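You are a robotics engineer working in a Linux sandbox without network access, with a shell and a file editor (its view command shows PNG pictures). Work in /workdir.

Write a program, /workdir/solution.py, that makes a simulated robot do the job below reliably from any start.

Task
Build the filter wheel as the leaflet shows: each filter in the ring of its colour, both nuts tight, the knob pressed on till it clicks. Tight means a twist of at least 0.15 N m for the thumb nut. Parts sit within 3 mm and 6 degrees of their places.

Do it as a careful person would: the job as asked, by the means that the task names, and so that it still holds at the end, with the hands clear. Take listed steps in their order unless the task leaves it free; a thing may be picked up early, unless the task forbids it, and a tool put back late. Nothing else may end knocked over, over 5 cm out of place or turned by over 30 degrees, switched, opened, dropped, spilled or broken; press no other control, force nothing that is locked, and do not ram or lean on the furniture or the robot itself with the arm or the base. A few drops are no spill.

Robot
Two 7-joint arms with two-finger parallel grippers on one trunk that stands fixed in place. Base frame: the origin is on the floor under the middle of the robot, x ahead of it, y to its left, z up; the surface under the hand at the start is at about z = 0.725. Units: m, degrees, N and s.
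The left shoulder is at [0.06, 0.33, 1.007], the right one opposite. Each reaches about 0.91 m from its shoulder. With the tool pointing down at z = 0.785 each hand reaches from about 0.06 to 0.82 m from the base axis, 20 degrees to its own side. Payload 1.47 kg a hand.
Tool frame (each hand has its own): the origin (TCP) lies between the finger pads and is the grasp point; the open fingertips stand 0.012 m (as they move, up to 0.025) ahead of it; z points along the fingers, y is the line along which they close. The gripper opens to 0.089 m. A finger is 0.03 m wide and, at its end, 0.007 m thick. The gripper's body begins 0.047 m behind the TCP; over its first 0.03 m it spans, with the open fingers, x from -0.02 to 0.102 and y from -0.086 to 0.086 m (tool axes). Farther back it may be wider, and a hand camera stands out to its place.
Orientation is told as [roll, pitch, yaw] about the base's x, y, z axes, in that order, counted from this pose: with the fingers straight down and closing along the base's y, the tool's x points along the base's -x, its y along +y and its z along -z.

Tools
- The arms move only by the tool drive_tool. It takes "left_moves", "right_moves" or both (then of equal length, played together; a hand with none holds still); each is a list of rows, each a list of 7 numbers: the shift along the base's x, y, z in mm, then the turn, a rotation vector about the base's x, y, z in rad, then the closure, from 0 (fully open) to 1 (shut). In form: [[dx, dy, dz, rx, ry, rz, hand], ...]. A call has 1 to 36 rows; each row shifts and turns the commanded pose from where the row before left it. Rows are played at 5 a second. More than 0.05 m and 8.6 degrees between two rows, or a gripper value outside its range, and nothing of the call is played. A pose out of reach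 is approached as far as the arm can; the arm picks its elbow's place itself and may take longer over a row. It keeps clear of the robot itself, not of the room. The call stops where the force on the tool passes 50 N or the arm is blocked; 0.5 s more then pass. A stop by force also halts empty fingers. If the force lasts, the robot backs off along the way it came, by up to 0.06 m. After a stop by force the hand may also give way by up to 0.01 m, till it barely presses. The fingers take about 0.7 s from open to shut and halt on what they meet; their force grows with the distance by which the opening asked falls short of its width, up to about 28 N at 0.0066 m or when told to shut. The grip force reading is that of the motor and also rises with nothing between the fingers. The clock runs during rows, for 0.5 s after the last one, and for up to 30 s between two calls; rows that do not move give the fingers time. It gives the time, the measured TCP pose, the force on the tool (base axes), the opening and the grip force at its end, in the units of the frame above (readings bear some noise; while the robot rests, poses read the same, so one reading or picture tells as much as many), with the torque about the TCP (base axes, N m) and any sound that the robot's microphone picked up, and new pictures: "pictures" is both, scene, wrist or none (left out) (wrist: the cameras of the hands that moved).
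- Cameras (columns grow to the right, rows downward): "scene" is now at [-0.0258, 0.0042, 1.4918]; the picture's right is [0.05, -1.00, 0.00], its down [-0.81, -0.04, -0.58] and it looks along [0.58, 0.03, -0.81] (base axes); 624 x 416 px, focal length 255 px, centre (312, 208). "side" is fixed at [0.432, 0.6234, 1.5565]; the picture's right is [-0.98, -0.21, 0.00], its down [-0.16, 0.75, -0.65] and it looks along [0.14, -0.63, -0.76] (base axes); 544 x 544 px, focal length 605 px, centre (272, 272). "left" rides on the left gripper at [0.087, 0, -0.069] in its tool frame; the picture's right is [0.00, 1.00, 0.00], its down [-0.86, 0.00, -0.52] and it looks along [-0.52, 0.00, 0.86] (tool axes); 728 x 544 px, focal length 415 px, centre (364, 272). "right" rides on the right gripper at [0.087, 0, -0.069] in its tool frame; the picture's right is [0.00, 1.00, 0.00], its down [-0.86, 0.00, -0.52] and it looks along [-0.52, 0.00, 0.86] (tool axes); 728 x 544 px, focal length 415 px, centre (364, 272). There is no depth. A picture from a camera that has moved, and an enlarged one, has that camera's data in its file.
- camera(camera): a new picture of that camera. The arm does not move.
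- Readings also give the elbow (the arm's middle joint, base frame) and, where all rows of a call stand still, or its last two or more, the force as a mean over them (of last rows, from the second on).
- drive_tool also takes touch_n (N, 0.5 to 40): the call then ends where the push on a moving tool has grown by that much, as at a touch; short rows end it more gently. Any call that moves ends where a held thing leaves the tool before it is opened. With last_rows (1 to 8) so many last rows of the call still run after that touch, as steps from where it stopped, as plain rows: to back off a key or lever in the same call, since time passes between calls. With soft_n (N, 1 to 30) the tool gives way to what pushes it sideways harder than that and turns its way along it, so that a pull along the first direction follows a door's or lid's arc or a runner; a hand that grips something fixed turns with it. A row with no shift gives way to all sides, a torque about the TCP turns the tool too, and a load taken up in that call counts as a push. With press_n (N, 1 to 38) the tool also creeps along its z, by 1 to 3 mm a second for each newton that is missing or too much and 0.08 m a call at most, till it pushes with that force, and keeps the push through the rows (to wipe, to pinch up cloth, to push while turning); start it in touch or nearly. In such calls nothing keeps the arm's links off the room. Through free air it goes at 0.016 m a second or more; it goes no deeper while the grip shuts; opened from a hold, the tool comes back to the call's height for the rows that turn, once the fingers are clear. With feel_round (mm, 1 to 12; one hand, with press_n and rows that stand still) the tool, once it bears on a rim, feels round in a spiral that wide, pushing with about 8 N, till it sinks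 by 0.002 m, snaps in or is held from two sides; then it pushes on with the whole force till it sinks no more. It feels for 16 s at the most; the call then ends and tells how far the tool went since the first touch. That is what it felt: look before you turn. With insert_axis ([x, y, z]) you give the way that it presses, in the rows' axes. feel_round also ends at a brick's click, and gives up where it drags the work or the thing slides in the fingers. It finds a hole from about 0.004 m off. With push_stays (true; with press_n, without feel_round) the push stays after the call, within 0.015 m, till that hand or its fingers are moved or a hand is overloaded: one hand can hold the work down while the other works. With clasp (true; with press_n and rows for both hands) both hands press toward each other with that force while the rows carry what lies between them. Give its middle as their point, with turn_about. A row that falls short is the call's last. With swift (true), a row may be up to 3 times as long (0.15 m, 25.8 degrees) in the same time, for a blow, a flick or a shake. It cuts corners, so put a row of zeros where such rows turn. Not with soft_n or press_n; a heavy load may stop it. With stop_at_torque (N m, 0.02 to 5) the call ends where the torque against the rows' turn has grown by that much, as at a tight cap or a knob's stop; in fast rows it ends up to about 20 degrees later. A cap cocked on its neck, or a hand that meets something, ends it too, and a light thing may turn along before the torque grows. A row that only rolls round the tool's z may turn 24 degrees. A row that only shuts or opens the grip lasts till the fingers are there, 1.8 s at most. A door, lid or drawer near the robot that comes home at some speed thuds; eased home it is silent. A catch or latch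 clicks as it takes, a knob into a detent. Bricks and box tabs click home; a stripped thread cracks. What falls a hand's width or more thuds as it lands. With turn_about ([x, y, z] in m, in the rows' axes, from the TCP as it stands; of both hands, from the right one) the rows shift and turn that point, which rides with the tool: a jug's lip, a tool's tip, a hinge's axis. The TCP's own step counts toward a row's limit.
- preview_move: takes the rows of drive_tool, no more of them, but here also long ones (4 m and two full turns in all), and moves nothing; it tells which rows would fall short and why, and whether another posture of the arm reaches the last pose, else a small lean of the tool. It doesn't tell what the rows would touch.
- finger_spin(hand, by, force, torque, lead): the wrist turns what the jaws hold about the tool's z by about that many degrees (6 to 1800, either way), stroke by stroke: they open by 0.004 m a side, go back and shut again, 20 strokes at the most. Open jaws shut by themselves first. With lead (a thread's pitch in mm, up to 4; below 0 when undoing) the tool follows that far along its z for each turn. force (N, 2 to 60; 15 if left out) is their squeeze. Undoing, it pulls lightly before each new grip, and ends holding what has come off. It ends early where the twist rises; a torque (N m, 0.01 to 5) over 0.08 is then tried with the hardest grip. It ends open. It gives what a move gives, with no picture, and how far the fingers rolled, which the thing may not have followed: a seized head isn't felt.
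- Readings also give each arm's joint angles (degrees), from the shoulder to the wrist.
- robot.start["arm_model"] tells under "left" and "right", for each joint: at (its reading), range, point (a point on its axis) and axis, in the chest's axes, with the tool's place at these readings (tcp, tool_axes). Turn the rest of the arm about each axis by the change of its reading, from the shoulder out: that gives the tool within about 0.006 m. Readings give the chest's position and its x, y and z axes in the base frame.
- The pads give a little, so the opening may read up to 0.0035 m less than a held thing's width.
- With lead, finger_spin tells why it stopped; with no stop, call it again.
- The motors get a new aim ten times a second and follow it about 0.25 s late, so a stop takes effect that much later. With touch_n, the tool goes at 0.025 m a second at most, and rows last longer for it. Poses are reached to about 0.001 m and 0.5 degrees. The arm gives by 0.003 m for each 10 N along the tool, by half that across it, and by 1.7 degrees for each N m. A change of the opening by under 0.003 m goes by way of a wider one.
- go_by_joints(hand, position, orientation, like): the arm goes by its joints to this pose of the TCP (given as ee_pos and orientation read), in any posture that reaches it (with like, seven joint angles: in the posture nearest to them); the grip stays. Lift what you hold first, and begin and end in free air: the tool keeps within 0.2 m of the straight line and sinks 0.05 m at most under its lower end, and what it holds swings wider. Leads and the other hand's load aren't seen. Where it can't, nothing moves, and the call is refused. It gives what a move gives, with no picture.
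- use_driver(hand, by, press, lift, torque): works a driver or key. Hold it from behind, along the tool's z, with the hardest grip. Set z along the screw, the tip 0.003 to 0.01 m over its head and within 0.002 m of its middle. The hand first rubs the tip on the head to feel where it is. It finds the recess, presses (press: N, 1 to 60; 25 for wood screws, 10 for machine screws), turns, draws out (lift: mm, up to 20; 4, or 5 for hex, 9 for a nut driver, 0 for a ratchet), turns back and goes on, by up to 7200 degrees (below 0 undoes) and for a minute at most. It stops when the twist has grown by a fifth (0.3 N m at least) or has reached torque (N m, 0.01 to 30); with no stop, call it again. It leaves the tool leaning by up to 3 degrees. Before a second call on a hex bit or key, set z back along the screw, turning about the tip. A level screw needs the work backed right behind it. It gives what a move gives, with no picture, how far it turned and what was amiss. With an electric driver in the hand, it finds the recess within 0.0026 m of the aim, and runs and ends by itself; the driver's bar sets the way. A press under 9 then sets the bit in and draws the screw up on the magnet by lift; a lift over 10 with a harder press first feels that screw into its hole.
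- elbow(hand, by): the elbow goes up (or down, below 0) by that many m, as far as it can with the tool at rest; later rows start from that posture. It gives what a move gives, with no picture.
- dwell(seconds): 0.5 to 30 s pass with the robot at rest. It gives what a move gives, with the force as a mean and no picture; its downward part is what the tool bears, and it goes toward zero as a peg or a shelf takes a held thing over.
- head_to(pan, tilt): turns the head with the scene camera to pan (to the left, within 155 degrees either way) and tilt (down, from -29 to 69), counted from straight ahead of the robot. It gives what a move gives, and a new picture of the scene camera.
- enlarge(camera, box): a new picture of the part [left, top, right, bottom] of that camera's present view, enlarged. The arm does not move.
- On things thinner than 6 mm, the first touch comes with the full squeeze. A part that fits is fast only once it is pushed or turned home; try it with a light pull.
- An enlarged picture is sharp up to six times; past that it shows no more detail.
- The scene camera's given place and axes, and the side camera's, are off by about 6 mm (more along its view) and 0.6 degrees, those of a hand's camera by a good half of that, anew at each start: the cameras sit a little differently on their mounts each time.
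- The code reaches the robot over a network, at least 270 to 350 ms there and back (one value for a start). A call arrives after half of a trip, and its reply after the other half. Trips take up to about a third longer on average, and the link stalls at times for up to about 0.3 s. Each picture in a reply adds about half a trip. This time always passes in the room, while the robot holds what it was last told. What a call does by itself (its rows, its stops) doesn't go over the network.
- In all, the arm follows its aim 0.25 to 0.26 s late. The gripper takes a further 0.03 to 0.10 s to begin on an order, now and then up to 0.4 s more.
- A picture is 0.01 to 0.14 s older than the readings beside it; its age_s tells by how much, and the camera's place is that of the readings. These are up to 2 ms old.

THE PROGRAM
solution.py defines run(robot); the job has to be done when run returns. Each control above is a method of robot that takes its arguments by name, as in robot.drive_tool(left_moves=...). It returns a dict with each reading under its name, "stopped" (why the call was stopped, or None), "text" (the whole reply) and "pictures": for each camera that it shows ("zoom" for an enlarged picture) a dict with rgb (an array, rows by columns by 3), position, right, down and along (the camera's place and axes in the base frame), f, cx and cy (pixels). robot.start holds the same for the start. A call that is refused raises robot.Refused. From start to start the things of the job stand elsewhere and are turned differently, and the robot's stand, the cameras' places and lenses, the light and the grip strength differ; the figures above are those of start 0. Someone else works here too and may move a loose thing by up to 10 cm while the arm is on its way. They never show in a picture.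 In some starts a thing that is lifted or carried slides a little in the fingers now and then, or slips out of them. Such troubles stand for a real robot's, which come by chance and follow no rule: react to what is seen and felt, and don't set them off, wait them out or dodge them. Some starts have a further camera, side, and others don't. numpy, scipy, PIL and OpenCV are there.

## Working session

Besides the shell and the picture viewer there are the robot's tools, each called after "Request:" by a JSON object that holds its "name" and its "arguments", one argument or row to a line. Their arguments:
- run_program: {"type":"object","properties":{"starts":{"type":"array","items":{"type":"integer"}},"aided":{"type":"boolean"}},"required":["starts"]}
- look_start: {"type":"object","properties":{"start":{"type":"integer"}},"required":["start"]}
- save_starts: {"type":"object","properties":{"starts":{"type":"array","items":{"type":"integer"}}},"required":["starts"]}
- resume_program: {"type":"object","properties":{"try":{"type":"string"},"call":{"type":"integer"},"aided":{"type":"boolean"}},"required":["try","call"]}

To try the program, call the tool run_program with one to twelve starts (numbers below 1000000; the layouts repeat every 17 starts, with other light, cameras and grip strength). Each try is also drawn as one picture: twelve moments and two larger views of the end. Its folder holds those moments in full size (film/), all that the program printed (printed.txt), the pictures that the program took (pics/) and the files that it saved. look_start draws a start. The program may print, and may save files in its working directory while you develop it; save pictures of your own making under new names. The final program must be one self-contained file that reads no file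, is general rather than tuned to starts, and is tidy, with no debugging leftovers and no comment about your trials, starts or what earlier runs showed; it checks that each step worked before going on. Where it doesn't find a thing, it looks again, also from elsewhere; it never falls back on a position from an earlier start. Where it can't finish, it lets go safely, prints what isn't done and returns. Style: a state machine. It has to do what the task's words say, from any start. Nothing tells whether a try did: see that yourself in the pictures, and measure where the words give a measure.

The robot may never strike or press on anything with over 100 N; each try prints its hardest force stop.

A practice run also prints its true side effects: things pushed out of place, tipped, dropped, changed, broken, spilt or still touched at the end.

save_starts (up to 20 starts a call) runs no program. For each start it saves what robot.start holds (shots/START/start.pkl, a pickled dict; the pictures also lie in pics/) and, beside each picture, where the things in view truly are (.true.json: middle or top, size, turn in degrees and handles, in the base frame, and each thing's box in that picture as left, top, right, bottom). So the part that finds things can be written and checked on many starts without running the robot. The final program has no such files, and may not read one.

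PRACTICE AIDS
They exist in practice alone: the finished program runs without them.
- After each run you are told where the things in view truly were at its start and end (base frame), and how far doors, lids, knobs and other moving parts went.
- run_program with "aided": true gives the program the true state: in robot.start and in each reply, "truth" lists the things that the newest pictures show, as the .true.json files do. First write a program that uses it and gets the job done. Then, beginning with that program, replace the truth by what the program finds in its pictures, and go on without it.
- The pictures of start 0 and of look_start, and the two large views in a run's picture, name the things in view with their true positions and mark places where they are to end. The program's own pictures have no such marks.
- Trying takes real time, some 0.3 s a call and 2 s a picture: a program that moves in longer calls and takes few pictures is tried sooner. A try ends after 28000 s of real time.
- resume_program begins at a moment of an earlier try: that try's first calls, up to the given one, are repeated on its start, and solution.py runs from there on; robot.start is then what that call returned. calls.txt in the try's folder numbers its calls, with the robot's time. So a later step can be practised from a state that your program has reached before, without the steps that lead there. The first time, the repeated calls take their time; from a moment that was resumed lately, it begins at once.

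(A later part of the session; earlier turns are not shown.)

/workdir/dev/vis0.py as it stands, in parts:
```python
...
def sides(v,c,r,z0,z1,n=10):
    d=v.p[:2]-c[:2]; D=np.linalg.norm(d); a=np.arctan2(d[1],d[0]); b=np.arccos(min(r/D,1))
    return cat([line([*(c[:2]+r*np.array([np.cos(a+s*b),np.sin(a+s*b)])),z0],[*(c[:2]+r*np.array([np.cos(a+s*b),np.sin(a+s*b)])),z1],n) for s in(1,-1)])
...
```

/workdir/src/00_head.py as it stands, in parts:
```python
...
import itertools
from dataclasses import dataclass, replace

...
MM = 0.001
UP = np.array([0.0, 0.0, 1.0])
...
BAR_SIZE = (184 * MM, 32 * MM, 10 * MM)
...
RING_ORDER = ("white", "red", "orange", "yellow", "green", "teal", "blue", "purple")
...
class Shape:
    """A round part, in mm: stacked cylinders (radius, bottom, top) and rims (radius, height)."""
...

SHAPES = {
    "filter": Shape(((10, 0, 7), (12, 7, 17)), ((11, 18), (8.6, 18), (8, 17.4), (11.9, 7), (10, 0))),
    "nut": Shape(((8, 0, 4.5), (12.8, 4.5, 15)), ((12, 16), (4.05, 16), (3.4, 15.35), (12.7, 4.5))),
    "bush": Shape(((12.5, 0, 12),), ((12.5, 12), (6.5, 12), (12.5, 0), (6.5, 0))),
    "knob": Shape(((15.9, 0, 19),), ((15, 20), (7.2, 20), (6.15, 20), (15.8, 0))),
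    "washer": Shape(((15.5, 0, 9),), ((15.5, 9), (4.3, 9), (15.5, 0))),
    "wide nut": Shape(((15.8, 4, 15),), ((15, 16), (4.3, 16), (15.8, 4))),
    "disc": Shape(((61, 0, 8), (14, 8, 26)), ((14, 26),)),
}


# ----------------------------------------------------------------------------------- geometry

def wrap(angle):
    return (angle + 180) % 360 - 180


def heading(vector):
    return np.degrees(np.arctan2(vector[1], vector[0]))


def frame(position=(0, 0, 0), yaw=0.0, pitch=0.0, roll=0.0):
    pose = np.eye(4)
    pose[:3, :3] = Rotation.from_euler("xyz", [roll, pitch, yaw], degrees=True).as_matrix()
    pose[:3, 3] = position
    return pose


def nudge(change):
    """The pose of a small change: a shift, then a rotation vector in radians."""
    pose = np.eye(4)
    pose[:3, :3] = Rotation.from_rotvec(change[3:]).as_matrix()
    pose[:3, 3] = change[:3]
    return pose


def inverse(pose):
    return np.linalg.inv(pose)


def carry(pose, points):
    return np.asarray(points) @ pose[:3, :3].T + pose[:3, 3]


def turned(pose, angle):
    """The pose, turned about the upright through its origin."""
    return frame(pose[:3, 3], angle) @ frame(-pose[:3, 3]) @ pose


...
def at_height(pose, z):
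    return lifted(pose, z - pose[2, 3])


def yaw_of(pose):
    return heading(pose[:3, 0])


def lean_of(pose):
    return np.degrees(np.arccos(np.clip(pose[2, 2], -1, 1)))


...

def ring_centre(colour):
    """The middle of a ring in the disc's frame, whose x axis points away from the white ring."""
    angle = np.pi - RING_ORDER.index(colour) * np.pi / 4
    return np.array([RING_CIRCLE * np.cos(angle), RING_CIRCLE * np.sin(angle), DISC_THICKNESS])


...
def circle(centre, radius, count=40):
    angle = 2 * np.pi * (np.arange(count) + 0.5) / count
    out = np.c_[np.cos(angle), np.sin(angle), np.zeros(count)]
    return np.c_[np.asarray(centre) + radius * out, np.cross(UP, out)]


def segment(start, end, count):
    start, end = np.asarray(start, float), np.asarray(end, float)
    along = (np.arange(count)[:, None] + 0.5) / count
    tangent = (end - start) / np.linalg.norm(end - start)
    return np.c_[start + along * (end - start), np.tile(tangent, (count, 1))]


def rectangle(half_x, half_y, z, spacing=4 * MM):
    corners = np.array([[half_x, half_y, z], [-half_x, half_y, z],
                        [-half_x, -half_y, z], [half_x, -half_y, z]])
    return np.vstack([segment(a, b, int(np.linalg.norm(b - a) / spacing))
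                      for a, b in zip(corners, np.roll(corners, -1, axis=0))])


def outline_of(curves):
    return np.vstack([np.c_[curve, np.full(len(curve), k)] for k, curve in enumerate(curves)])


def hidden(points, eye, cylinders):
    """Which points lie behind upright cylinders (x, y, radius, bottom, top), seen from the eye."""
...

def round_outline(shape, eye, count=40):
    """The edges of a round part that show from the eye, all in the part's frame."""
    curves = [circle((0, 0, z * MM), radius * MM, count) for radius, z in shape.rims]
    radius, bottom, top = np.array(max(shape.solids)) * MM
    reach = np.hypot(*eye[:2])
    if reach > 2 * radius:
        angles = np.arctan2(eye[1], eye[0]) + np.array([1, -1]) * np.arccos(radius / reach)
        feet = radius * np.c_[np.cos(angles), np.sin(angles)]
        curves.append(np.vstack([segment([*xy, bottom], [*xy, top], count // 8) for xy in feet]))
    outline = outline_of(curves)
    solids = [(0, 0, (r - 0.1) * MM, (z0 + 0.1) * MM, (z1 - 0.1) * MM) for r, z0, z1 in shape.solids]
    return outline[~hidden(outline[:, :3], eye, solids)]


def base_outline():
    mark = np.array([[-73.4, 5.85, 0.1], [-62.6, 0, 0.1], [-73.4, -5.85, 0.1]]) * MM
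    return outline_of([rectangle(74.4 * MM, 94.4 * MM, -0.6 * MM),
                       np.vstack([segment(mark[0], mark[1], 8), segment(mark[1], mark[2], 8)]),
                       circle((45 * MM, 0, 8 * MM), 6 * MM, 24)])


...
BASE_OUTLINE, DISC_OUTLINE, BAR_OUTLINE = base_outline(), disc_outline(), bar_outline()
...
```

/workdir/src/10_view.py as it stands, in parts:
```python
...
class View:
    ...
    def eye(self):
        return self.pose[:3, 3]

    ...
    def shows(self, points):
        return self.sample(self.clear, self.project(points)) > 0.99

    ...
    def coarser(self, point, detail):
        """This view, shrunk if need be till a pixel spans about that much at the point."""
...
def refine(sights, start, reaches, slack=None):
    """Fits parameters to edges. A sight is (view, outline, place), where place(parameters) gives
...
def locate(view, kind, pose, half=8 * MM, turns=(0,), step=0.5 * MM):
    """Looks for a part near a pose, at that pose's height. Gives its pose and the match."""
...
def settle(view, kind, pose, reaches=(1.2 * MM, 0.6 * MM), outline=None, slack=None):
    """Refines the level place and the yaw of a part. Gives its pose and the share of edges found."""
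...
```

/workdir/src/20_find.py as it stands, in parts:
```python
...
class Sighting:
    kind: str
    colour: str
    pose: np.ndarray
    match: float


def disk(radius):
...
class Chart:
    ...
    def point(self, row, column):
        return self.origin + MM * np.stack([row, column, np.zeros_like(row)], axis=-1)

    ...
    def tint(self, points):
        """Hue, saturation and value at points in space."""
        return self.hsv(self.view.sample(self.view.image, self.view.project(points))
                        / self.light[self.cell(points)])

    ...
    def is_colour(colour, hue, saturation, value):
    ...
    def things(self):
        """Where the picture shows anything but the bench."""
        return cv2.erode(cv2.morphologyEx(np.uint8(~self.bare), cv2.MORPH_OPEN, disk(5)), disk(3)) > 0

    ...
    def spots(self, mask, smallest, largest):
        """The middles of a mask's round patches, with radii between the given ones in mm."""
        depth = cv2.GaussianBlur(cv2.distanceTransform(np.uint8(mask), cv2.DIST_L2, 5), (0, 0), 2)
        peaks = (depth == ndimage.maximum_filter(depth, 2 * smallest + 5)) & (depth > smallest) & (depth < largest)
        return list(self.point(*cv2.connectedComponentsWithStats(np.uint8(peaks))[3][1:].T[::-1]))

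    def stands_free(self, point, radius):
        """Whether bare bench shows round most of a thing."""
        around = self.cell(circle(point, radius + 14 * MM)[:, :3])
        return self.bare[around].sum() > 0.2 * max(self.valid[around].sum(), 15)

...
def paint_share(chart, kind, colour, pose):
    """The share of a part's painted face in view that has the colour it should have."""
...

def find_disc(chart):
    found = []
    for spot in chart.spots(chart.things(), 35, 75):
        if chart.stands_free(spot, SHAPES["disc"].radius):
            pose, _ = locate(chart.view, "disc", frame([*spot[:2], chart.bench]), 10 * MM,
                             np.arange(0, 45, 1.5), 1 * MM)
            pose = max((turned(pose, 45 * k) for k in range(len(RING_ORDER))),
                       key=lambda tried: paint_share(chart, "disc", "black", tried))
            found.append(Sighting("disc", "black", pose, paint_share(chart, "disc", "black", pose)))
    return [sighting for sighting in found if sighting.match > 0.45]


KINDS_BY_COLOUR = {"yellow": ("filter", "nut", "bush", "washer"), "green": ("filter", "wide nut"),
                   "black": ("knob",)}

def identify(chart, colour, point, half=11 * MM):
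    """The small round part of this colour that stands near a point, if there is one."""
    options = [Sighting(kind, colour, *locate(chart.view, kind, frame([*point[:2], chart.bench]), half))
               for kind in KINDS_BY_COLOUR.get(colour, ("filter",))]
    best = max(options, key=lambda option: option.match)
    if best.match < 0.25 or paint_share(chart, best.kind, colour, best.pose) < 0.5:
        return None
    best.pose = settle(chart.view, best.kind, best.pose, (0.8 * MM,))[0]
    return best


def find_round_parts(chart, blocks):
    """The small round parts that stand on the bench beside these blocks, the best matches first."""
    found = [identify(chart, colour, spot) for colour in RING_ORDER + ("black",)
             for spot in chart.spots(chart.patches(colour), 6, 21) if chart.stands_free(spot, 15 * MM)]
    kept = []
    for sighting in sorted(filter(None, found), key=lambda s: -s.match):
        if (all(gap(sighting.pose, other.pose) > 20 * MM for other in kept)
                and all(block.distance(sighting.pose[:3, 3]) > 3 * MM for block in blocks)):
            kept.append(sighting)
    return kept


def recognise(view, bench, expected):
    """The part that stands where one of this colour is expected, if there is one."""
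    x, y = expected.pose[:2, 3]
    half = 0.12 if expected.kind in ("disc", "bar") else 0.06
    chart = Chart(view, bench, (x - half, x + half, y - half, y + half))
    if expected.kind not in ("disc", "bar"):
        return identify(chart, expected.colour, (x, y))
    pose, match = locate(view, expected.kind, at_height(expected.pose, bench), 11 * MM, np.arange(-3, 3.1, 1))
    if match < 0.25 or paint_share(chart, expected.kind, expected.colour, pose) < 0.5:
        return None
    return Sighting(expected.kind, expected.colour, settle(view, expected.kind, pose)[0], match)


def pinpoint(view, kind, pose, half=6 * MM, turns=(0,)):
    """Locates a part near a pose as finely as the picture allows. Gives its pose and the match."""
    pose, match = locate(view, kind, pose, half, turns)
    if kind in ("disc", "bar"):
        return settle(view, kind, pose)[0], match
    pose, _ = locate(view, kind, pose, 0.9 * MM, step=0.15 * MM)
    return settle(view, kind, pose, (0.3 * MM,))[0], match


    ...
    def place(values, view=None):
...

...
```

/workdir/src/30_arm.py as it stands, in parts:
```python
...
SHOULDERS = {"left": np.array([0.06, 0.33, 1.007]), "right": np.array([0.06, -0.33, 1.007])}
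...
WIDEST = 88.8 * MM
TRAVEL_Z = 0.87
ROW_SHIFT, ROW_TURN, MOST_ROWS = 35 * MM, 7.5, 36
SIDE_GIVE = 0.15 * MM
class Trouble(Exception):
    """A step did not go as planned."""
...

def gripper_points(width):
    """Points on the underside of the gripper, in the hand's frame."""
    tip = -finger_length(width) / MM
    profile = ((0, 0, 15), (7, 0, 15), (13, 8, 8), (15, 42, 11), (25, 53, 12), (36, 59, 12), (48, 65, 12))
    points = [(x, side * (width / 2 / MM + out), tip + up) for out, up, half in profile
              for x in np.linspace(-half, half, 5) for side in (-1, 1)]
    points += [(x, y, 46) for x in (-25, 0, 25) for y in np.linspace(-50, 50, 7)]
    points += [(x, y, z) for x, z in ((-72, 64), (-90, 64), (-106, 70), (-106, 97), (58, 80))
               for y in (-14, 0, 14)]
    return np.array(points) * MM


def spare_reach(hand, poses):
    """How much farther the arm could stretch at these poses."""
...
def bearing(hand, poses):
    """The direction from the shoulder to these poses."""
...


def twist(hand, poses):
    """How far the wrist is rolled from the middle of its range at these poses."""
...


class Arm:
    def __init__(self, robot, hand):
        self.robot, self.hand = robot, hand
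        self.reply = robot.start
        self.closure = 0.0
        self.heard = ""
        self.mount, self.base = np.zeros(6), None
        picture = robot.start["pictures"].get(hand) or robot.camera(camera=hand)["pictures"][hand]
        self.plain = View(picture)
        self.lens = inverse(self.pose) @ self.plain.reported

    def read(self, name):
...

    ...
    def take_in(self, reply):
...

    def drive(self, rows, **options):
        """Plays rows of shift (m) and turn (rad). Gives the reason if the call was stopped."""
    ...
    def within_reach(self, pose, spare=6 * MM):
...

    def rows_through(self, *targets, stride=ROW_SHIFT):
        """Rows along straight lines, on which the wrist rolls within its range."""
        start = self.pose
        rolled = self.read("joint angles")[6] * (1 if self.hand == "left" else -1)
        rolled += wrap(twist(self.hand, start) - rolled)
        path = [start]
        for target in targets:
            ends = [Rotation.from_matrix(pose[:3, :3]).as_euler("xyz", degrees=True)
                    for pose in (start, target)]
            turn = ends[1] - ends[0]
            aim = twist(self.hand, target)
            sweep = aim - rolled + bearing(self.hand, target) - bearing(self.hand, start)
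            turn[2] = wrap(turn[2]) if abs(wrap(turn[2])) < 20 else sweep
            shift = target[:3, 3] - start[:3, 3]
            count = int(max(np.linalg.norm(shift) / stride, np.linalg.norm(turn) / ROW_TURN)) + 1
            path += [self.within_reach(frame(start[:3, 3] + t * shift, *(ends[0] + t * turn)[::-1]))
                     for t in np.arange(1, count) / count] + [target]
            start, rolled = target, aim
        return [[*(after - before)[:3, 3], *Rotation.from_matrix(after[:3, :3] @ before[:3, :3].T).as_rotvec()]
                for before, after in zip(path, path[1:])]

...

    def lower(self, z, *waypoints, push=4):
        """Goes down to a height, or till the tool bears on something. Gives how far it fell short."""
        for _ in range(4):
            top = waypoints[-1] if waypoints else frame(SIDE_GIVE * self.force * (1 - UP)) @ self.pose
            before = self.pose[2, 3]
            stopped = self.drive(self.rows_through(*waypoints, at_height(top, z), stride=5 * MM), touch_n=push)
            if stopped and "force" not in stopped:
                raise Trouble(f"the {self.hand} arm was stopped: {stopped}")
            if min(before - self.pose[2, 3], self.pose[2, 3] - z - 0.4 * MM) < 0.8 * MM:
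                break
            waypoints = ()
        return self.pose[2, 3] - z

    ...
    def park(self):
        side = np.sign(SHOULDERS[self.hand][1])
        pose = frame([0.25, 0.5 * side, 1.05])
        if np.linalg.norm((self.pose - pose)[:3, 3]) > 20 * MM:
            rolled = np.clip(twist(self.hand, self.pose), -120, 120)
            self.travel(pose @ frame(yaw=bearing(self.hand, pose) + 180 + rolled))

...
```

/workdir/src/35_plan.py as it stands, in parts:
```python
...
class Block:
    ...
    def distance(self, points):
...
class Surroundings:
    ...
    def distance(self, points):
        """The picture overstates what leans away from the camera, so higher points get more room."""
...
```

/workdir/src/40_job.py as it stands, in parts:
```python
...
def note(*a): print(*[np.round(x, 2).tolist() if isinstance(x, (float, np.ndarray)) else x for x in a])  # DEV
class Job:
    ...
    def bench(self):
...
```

```bash
cd /workdir; cp -r src src_v1; python3 - <<'P'
def sub(path, pairs):
    s=open(path).read()
    for a,b in pairs:
        assert s.count(a)==1,(path,a,s.count(a))
        s=s.replace(a,b)
    open(path,'w').write(s)
def between(path,a,b,new):
    s=open(path).read(); i=s.index(a); j=s.index(b,i) if b else len(s)
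    open(path,'w').write(s[:i]+new+s[j:])

H='src/00_head.py'
sub(H,[("from dataclasses import dataclass, replace","from dataclasses import dataclass")])
between(H,'SHAPES = {','\n\n# ---','''SHAPES = {
    "filter": Shape(((10, 0, 7), (12, 7, 17)),
                    ((11, 18), (8.6, 18), (8, 17.4), (11.9, 7), (10, 0), (8.8, 0))),
    "nut": Shape(((8, 0, 4.5), (12.8, 4.5, 15)),
                 ((12, 16), (4.05, 16), (3.4, 15.35), (12.7, 4.5), (8, 0), (3.6, 0))),
    "bush": Shape(((12.5, 0, 12),), ((12.5, 12), (6.5, 12), (12.5, 0), (6.5, 0))),
    "knob": Shape(((15.9, 0, 19),), ((15, 20), (7.2, 20), (6.15, 20), (15.8, 0), (6.15, 0))),
    "washer": Shape(((15.5, 0, 9),), ((15.5, 9), (4.3, 9), (15.5, 0))),
    "wide nut": Shape(((15.8, 4, 15),), ((15, 16), (4.3, 16), (15.8, 4))),
    "disc": Shape(((61, 0, 8), (14, 8, 26)), ((14, 26), (14, 8), (61, 8), (61, 0))),
}
LARGE = ("disc", "bar")
''')
between(H,'def round_outline','def base_outline','''def round_outline(shape, eye, count=40):
    """The edges of a round part that show from the eye, all in the part's frame."""
    curves = [circle((0, 0, z * MM), radius * MM, count) for radius, z in shape.rims]
    radius, bottom, top = np.array(max(shape.solids)) * MM
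    reach = np.hypot(*eye[:2])
    if reach > 2 * radius:
        angles = np.arctan2(eye[1], eye[0]) + np.array([1, -1]) * np.arccos(radius / reach)
        feet = radius * np.c_[np.cos(angles), np.sin(angles)]
        curves.append(np.vstack([segment([*xy, bottom], [*xy, top], count // 8) for xy in feet]))
    outline = outline_of(curves)
    solids = [(0, 0, (r - 0.1) * MM, (z0 + 0.1) * MM, (z1 - 0.1) * MM) for r, z0, z1 in shape.solids]
    return outline[~hidden(outline[:, :3], eye, solids)]


''')
sub(H,[('''def ring_centre(colour):''','''def levelled(pose):
    return frame(pose[:3, 3], yaw_of(pose))


def height_of(kind):
    return BAR_SIZE[2] if kind == "bar" else SHAPES[kind].height


def radius_of(kind):
    return BAR_SIZE[0] / 2 if kind == "bar" else SHAPES[kind].radius


def hull_of(kind):
    """Points on the outside of a part, in its own frame."""
    if kind == "bar":
        return np.vstack([rectangle(BAR_SIZE[0] / 2, BAR_SIZE[1] / 2, z, 10 * MM) for z in (0, BAR_SIZE[2])])[:, :3]
    return np.vstack([circle((0, 0, z * MM), radius * MM, 12 + int(radius) // 4 * 4)
                      for radius, z in SHAPES[kind].rims])[:, :3]


def ring_centre(colour):''')])

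F='src/20_find.py'
between(F,'def find_disc(chart)','KINDS_BY_COLOUR','''def read_disc(chart, pose):
    """The disc near a pose, with its yaw as the colours of its rings tell it."""
    pose, _ = locate(chart.view, "disc", pose, 10 * MM, np.arange(0, 45, 1.5), 1 * MM)
    pose = max((turned(pose, 45 * k) for k in range(len(RING_ORDER))),
               key=lambda tried: paint_share(chart, "disc", "black", tried))
    return Sighting("disc", "black", pose, paint_share(chart, "disc", "black", pose))


def find_disc(chart):
    found = [read_disc(chart, frame([*spot[:2], chart.bench])) for spot in chart.spots(chart.things(), 35, 75)
             if chart.stands_free(spot, SHAPES["disc"].radius)]
    return [sighting for sighting in found if sighting.match > 0.45]


''')
between(F,'def identify(','def find_round_parts','''def identify(chart, colour, point, half=11 * MM):
    """The small round part of this colour that stands upright near a point, if there is one."""
    foot = frame([*point[:2], chart.bench])
    options = [Sighting(kind, colour, *locate(chart.view, kind, foot, half))
               for kind in KINDS_BY_COLOUR.get(colour, ("filter",))]
    best = max(options, key=lambda option: option.match)
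    if best.match < 0.4 or paint_share(chart, best.kind, colour, best.pose) < 0.5:
        return None
    upside_down = best.pose @ frame(height_of(best.kind) * UP, roll=180)
    if best.kind != "bush" and locate(chart.view, best.kind, upside_down, 5 * MM)[1] > best.match:
        return None
    best.pose = settle(chart.view, best.kind, best.pose, (0.8 * MM,))[0]
    return best


''')
sub(F,[('''    half = 0.12 if expected.kind in ("disc", "bar") else 0.06''','''    half = 0.12 if expected.kind in LARGE else 0.06'''),
('''    if expected.kind not in ("disc", "bar"):''','''    if expected.kind not in LARGE:'''),
('''    if kind in ("disc", "bar"):
        return settle''','''    if kind in LARGE:
        return settle'''),
('''    match: float
''','''    match: float
    close_up: bool = False
''')])
open('src/25_stray.py','w').write('''# ------------------------------------------------------------------------ finding fallen parts
# A fallen part may lie any way up and on top of anything, so it is seen from several sides.

VOXEL = 3 * MM


def colour_lumps(charts, kind, colour, place, blocks):
    """The middles of the lumps that have this colour from all sides, the densest first, and the
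    cloud of points that have it."""
    half = 0.1 + radius_of(kind)
    ticks = np.arange(-half, half, VOXEL)
    heights = charts[0].bench + np.arange(VOXEL / 2, 0.11, VOXEL)
    points = np.stack(np.meshgrid(place[0] + ticks, place[1] + ticks, heights, indexing="ij"), axis=-1)
    shown = np.array([chart.view.shows(points) for chart in charts])
    votes = (shown & [chart.is_colour(colour, *chart.tint(points)) for chart in charts]).sum(0)
    solid = np.where(votes == shown.sum(0), 1.0, 0.2) * (votes >= 2)
    for block in blocks:
        solid[solid > 0] *= block.distance(points[solid > 0]) > 1 * MM
    spread = np.array([radius_of(kind), radius_of(kind), 12 * MM]) / 2 / VOXEL
    density = ndimage.gaussian_filter(solid, spread, mode="constant")
    peaks = (density == ndimage.maximum_filter(density, 5)) & (density > 0.08)
    return points[peaks][np.argsort(-density[peaks])], points[solid == 1]


def likely_turns(kind, cloud):
    """The orientations in which a part may lie, as poses about its middle."""
    if kind == "bar":
        axis = np.linalg.svd(cloud - cloud.mean(0), full_matrices=False)[2][0]
        return [frame((0, 0, 0), heading(axis) + yaw, pitch - np.degrees(np.arcsin(axis[2])), roll)
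                for yaw in (-3, -1.5, 0, 1.5, 3) for pitch in range(-9, 10, 3) for roll in range(-36, 37, 12)]
    count, steepest = {"disc": (2500, 36), "bush": (400, 97)}.get(kind, (400, 180))
    leans = np.degrees(np.arccos(1 - 2 * np.arange(count) / (count - 1)))
    return [frame((0, 0, 0), 137.508 * k, lean) for k, lean in enumerate(leans[leans <= steepest])]


def stray_outline(kind, pose, view, count):
    if kind == "bar":
        return BAR_OUTLINE
    return round_outline(SHAPES[kind], carry(inverse(pose), view.eye), count * (2 if kind == "disc" else 1))


def fit_stray(views, kind, middle, cloud):
    """The pose of a part that lies near this middle, and its match."""
    def match(pose, pictures, shifts, count):
        return np.mean([view.match(stray_outline(kind, pose, view, count), pose, shifts) for view in pictures], axis=0)

    def polish(pose):
        for reach in (2.0 * MM, 1.2 * MM, 0.7 * MM):
            sights = [(view, stray_outline(kind, pose, view, 40), lambda v, start=pose: start @ nudge(v))
                      for view in views]
            pose = pose @ nudge(refine(sights, np.zeros(6), (reach,), np.array([3 * MM] * 3 + [0.2] * 3))[0])
        return pose, match(pose, views, np.zeros((1, 3)), 40)[0]

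    step = (2.0 if kind in LARGE else 1.3) * MM
    coarse = [view.coarser(middle, step) for view in views]
    shifts = np.mgrid[-5:6, -5:6, -7:6].reshape(3, -1).T * step
    tries = []
    for turn in likely_turns(kind, cloud):
        pose = frame(middle) @ turn @ frame(-height_of(kind) / 2 * UP)
        scores = match(pose, coarse, shifts, 20)
        tries.append((scores.max(), frame(shifts[scores.argmax()]) @ pose))
    distinct = []
    for _, pose in sorted(tries, key=lambda tried: -tried[0]):
        if len(distinct) < 5 and all(lean_of(inverse(other) @ pose) > 15 for other in distinct):
            distinct.append(pose)
    return max(map(polish, distinct), key=lambda fit: fit[1])


def find_stray(charts, kind, colour, place, blocks):
    """A part that lies near a place and is none of these blocks, if the pictures show one."""
    middles, cloud = colour_lumps(charts, kind, colour, place, blocks)
    for middle in middles[:3]:
        near = cloud[np.linalg.norm(cloud - middle, axis=1) < 1.3 * radius_of(kind)]
        if len(near) >= 10:
            pose, match = fit_stray([chart.view for chart in charts], kind, middle, near)
            note("  lump", middle / MM, len(near), pose[:3, 3] / MM, "axis", pose[:3, 2], match)  # DEV
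            centre = carry(pose, height_of(kind) / 2 * UP)
            if match > 0.4 and all(block.distance(centre) > -3 * MM or block.radius < 6 * MM for block in blocks):
                return Sighting(kind, colour, pose, match, close_up=True)
    return None


''')

A='src/30_arm.py'
sub(A,[('TRAVEL_Z = 0.87\n','TRAVEL_Z, HIGH_Z = 0.87, 1.0\n'),
('((-72, 64), (-90, 64), (-106, 70), (-106, 97), (58, 80))','((-72, 64), (-90, 60), (-106, 72), (-106, 97), (58, 76), (58, 115), (38, 180))'),
('''def gripper_points(width):''','''@functools.cache
def gripper_points(width):'''),
('''        self.closure = 0.0
''','''        self.side = np.sign(SHOULDERS[hand][1])
        self.closure = 0.0
''')])
between(A,'    def rows_through(','    def lower(','''    def path_through(self, *targets, stride=ROW_SHIFT):
        """Poses along straight lines, on which the wrist rolls within its range."""
        start = self.pose
        rolled = self.side * self.read("joint angles")[6]
        rolled += wrap(twist(self.hand, start) - rolled)
        path = [start]
        for target in targets:
            ends = [Rotation.from_matrix(pose[:3, :3]).as_euler("xyz", degrees=True)
                    for pose in (start, target)]
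            turn = ends[1] - ends[0]
            aim = twist(self.hand, target)
            sweep = aim - rolled + bearing(self.hand, target) - bearing(self.hand, start)
            turn[2] = wrap(turn[2]) if abs(wrap(turn[2])) < 20 else sweep
            shift = target[:3, 3] - start[:3, 3]
            count = int(max(np.linalg.norm(shift) / stride, np.linalg.norm(turn) / ROW_TURN)) + 1
            path += [self.within_reach(frame(start[:3, 3] + t * shift, *(ends[0] + t * turn)[::-1]))
                     for t in np.arange(1, count) / count] + [target]
            start, rolled = target, aim
        return path

    def rows_through(self, *targets, stride=ROW_SHIFT):
        path = self.path_through(*targets, stride=stride)
        return [[*(after - before)[:3, 3], *Rotation.from_matrix(after[:3, :3] @ before[:3, :3].T).as_rotvec()]
                for before, after in zip(path, path[1:])]

    def move(self, *targets):
        """Goes through free air. Tells whether it has arrived."""
        for _ in range(3):
            stopped = self.drive(self.rows_through(*targets))
            if stopped:
                raise Trouble(f"the {self.hand} arm was stopped: {stopped}")
            targets = targets[-1:]
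            miss = np.linalg.norm((self.pose - targets[0])[:3, 3])
            if miss > 4 * MM: note("  MISS", (self.pose - targets[0])[:3, 3] / MM, targets[0][:3, 3], self.read("orientation"), self.read("joint angles"), spare_reach(self.hand, targets[0]) / MM, twist(self.hand, targets[0]), [l[-90:] for l in self.reply["text"].split("\\n") if "reach" in l])  # DEV
            if not 2.5 * MM < miss < 10 * MM:
                break
        return miss < 4 * MM

    def unfold(self, target):
        """Goes by the joints, high over the bench, to face the target with the elbow up."""
        self.move(self.within_reach(at_height(self.pose, max(self.pose[2, 3], HIGH_Z)), 20 * MM))
        aim, rolled = bearing(self.hand, target), twist(self.hand, target)
        position = SHOULDERS[self.hand][:2] + 0.46 * frame(yaw=aim)[:2, 0]
        note("  unfold", self.hand, self.read("joint angles"))  # DEV
        stopped = self.take_in(self.robot.go_by_joints(
            hand=self.hand, position=[*map(float, position), HIGH_Z], orientation=[0, 0, float(wrap(aim + 180 + rolled))],
            like=[float(-self.side * aim), 10, 0, 95, 0, 75, float(self.side * rolled)]))
        if stopped:
            raise Trouble(f"the {self.hand} arm was stopped: {stopped}")

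    def cramped(self):
        """Whether the shoulder is in a posture from which it may run into its ends."""
        swing, lean = self.read("joint angles")[:2]
        return lean < -35 or abs(swing + self.side * bearing(self.hand, self.pose)) > 60

    def travel(self, target, safe_height=lambda pose: TRAVEL_Z):
        """Goes up, across at a safe height, and down to the target."""
        for _ in range(2):
            path = self.path_through(target)
            heights = ndimage.maximum_filter1d([safe_height(pose) for pose in path], 3)
            path = [self.within_reach(at_height(pose, max(pose[2, 3], z))) for pose, z in zip(path, heights)]
            if self.move(*path, target):
                return
            self.unfold(target)
        raise Trouble(f"the {self.hand} arm does not get to its pose")

    def visit(self, target):
        """Takes the empty hand to a pose over the bench."""
        if self.cramped():
            self.unfold(target)
        self.travel(target)

''')
sub(A,[('''        side = np.sign(SHOULDERS[self.hand][1])
        pose = frame([0.25, 0.5 * side, 1.05])''','''        pose = frame([0.25, 0.5 * self.side, 1.05])''')])
P
grep -n "def travel" -A3 src/30_arm.py | head -3
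```

```text
158:    def travel(self, target, safe_height=lambda pose: TRAVEL_Z):
159-        """Goes up, across at a safe height, and down to the target."""
160-        for _ in range(2):
```

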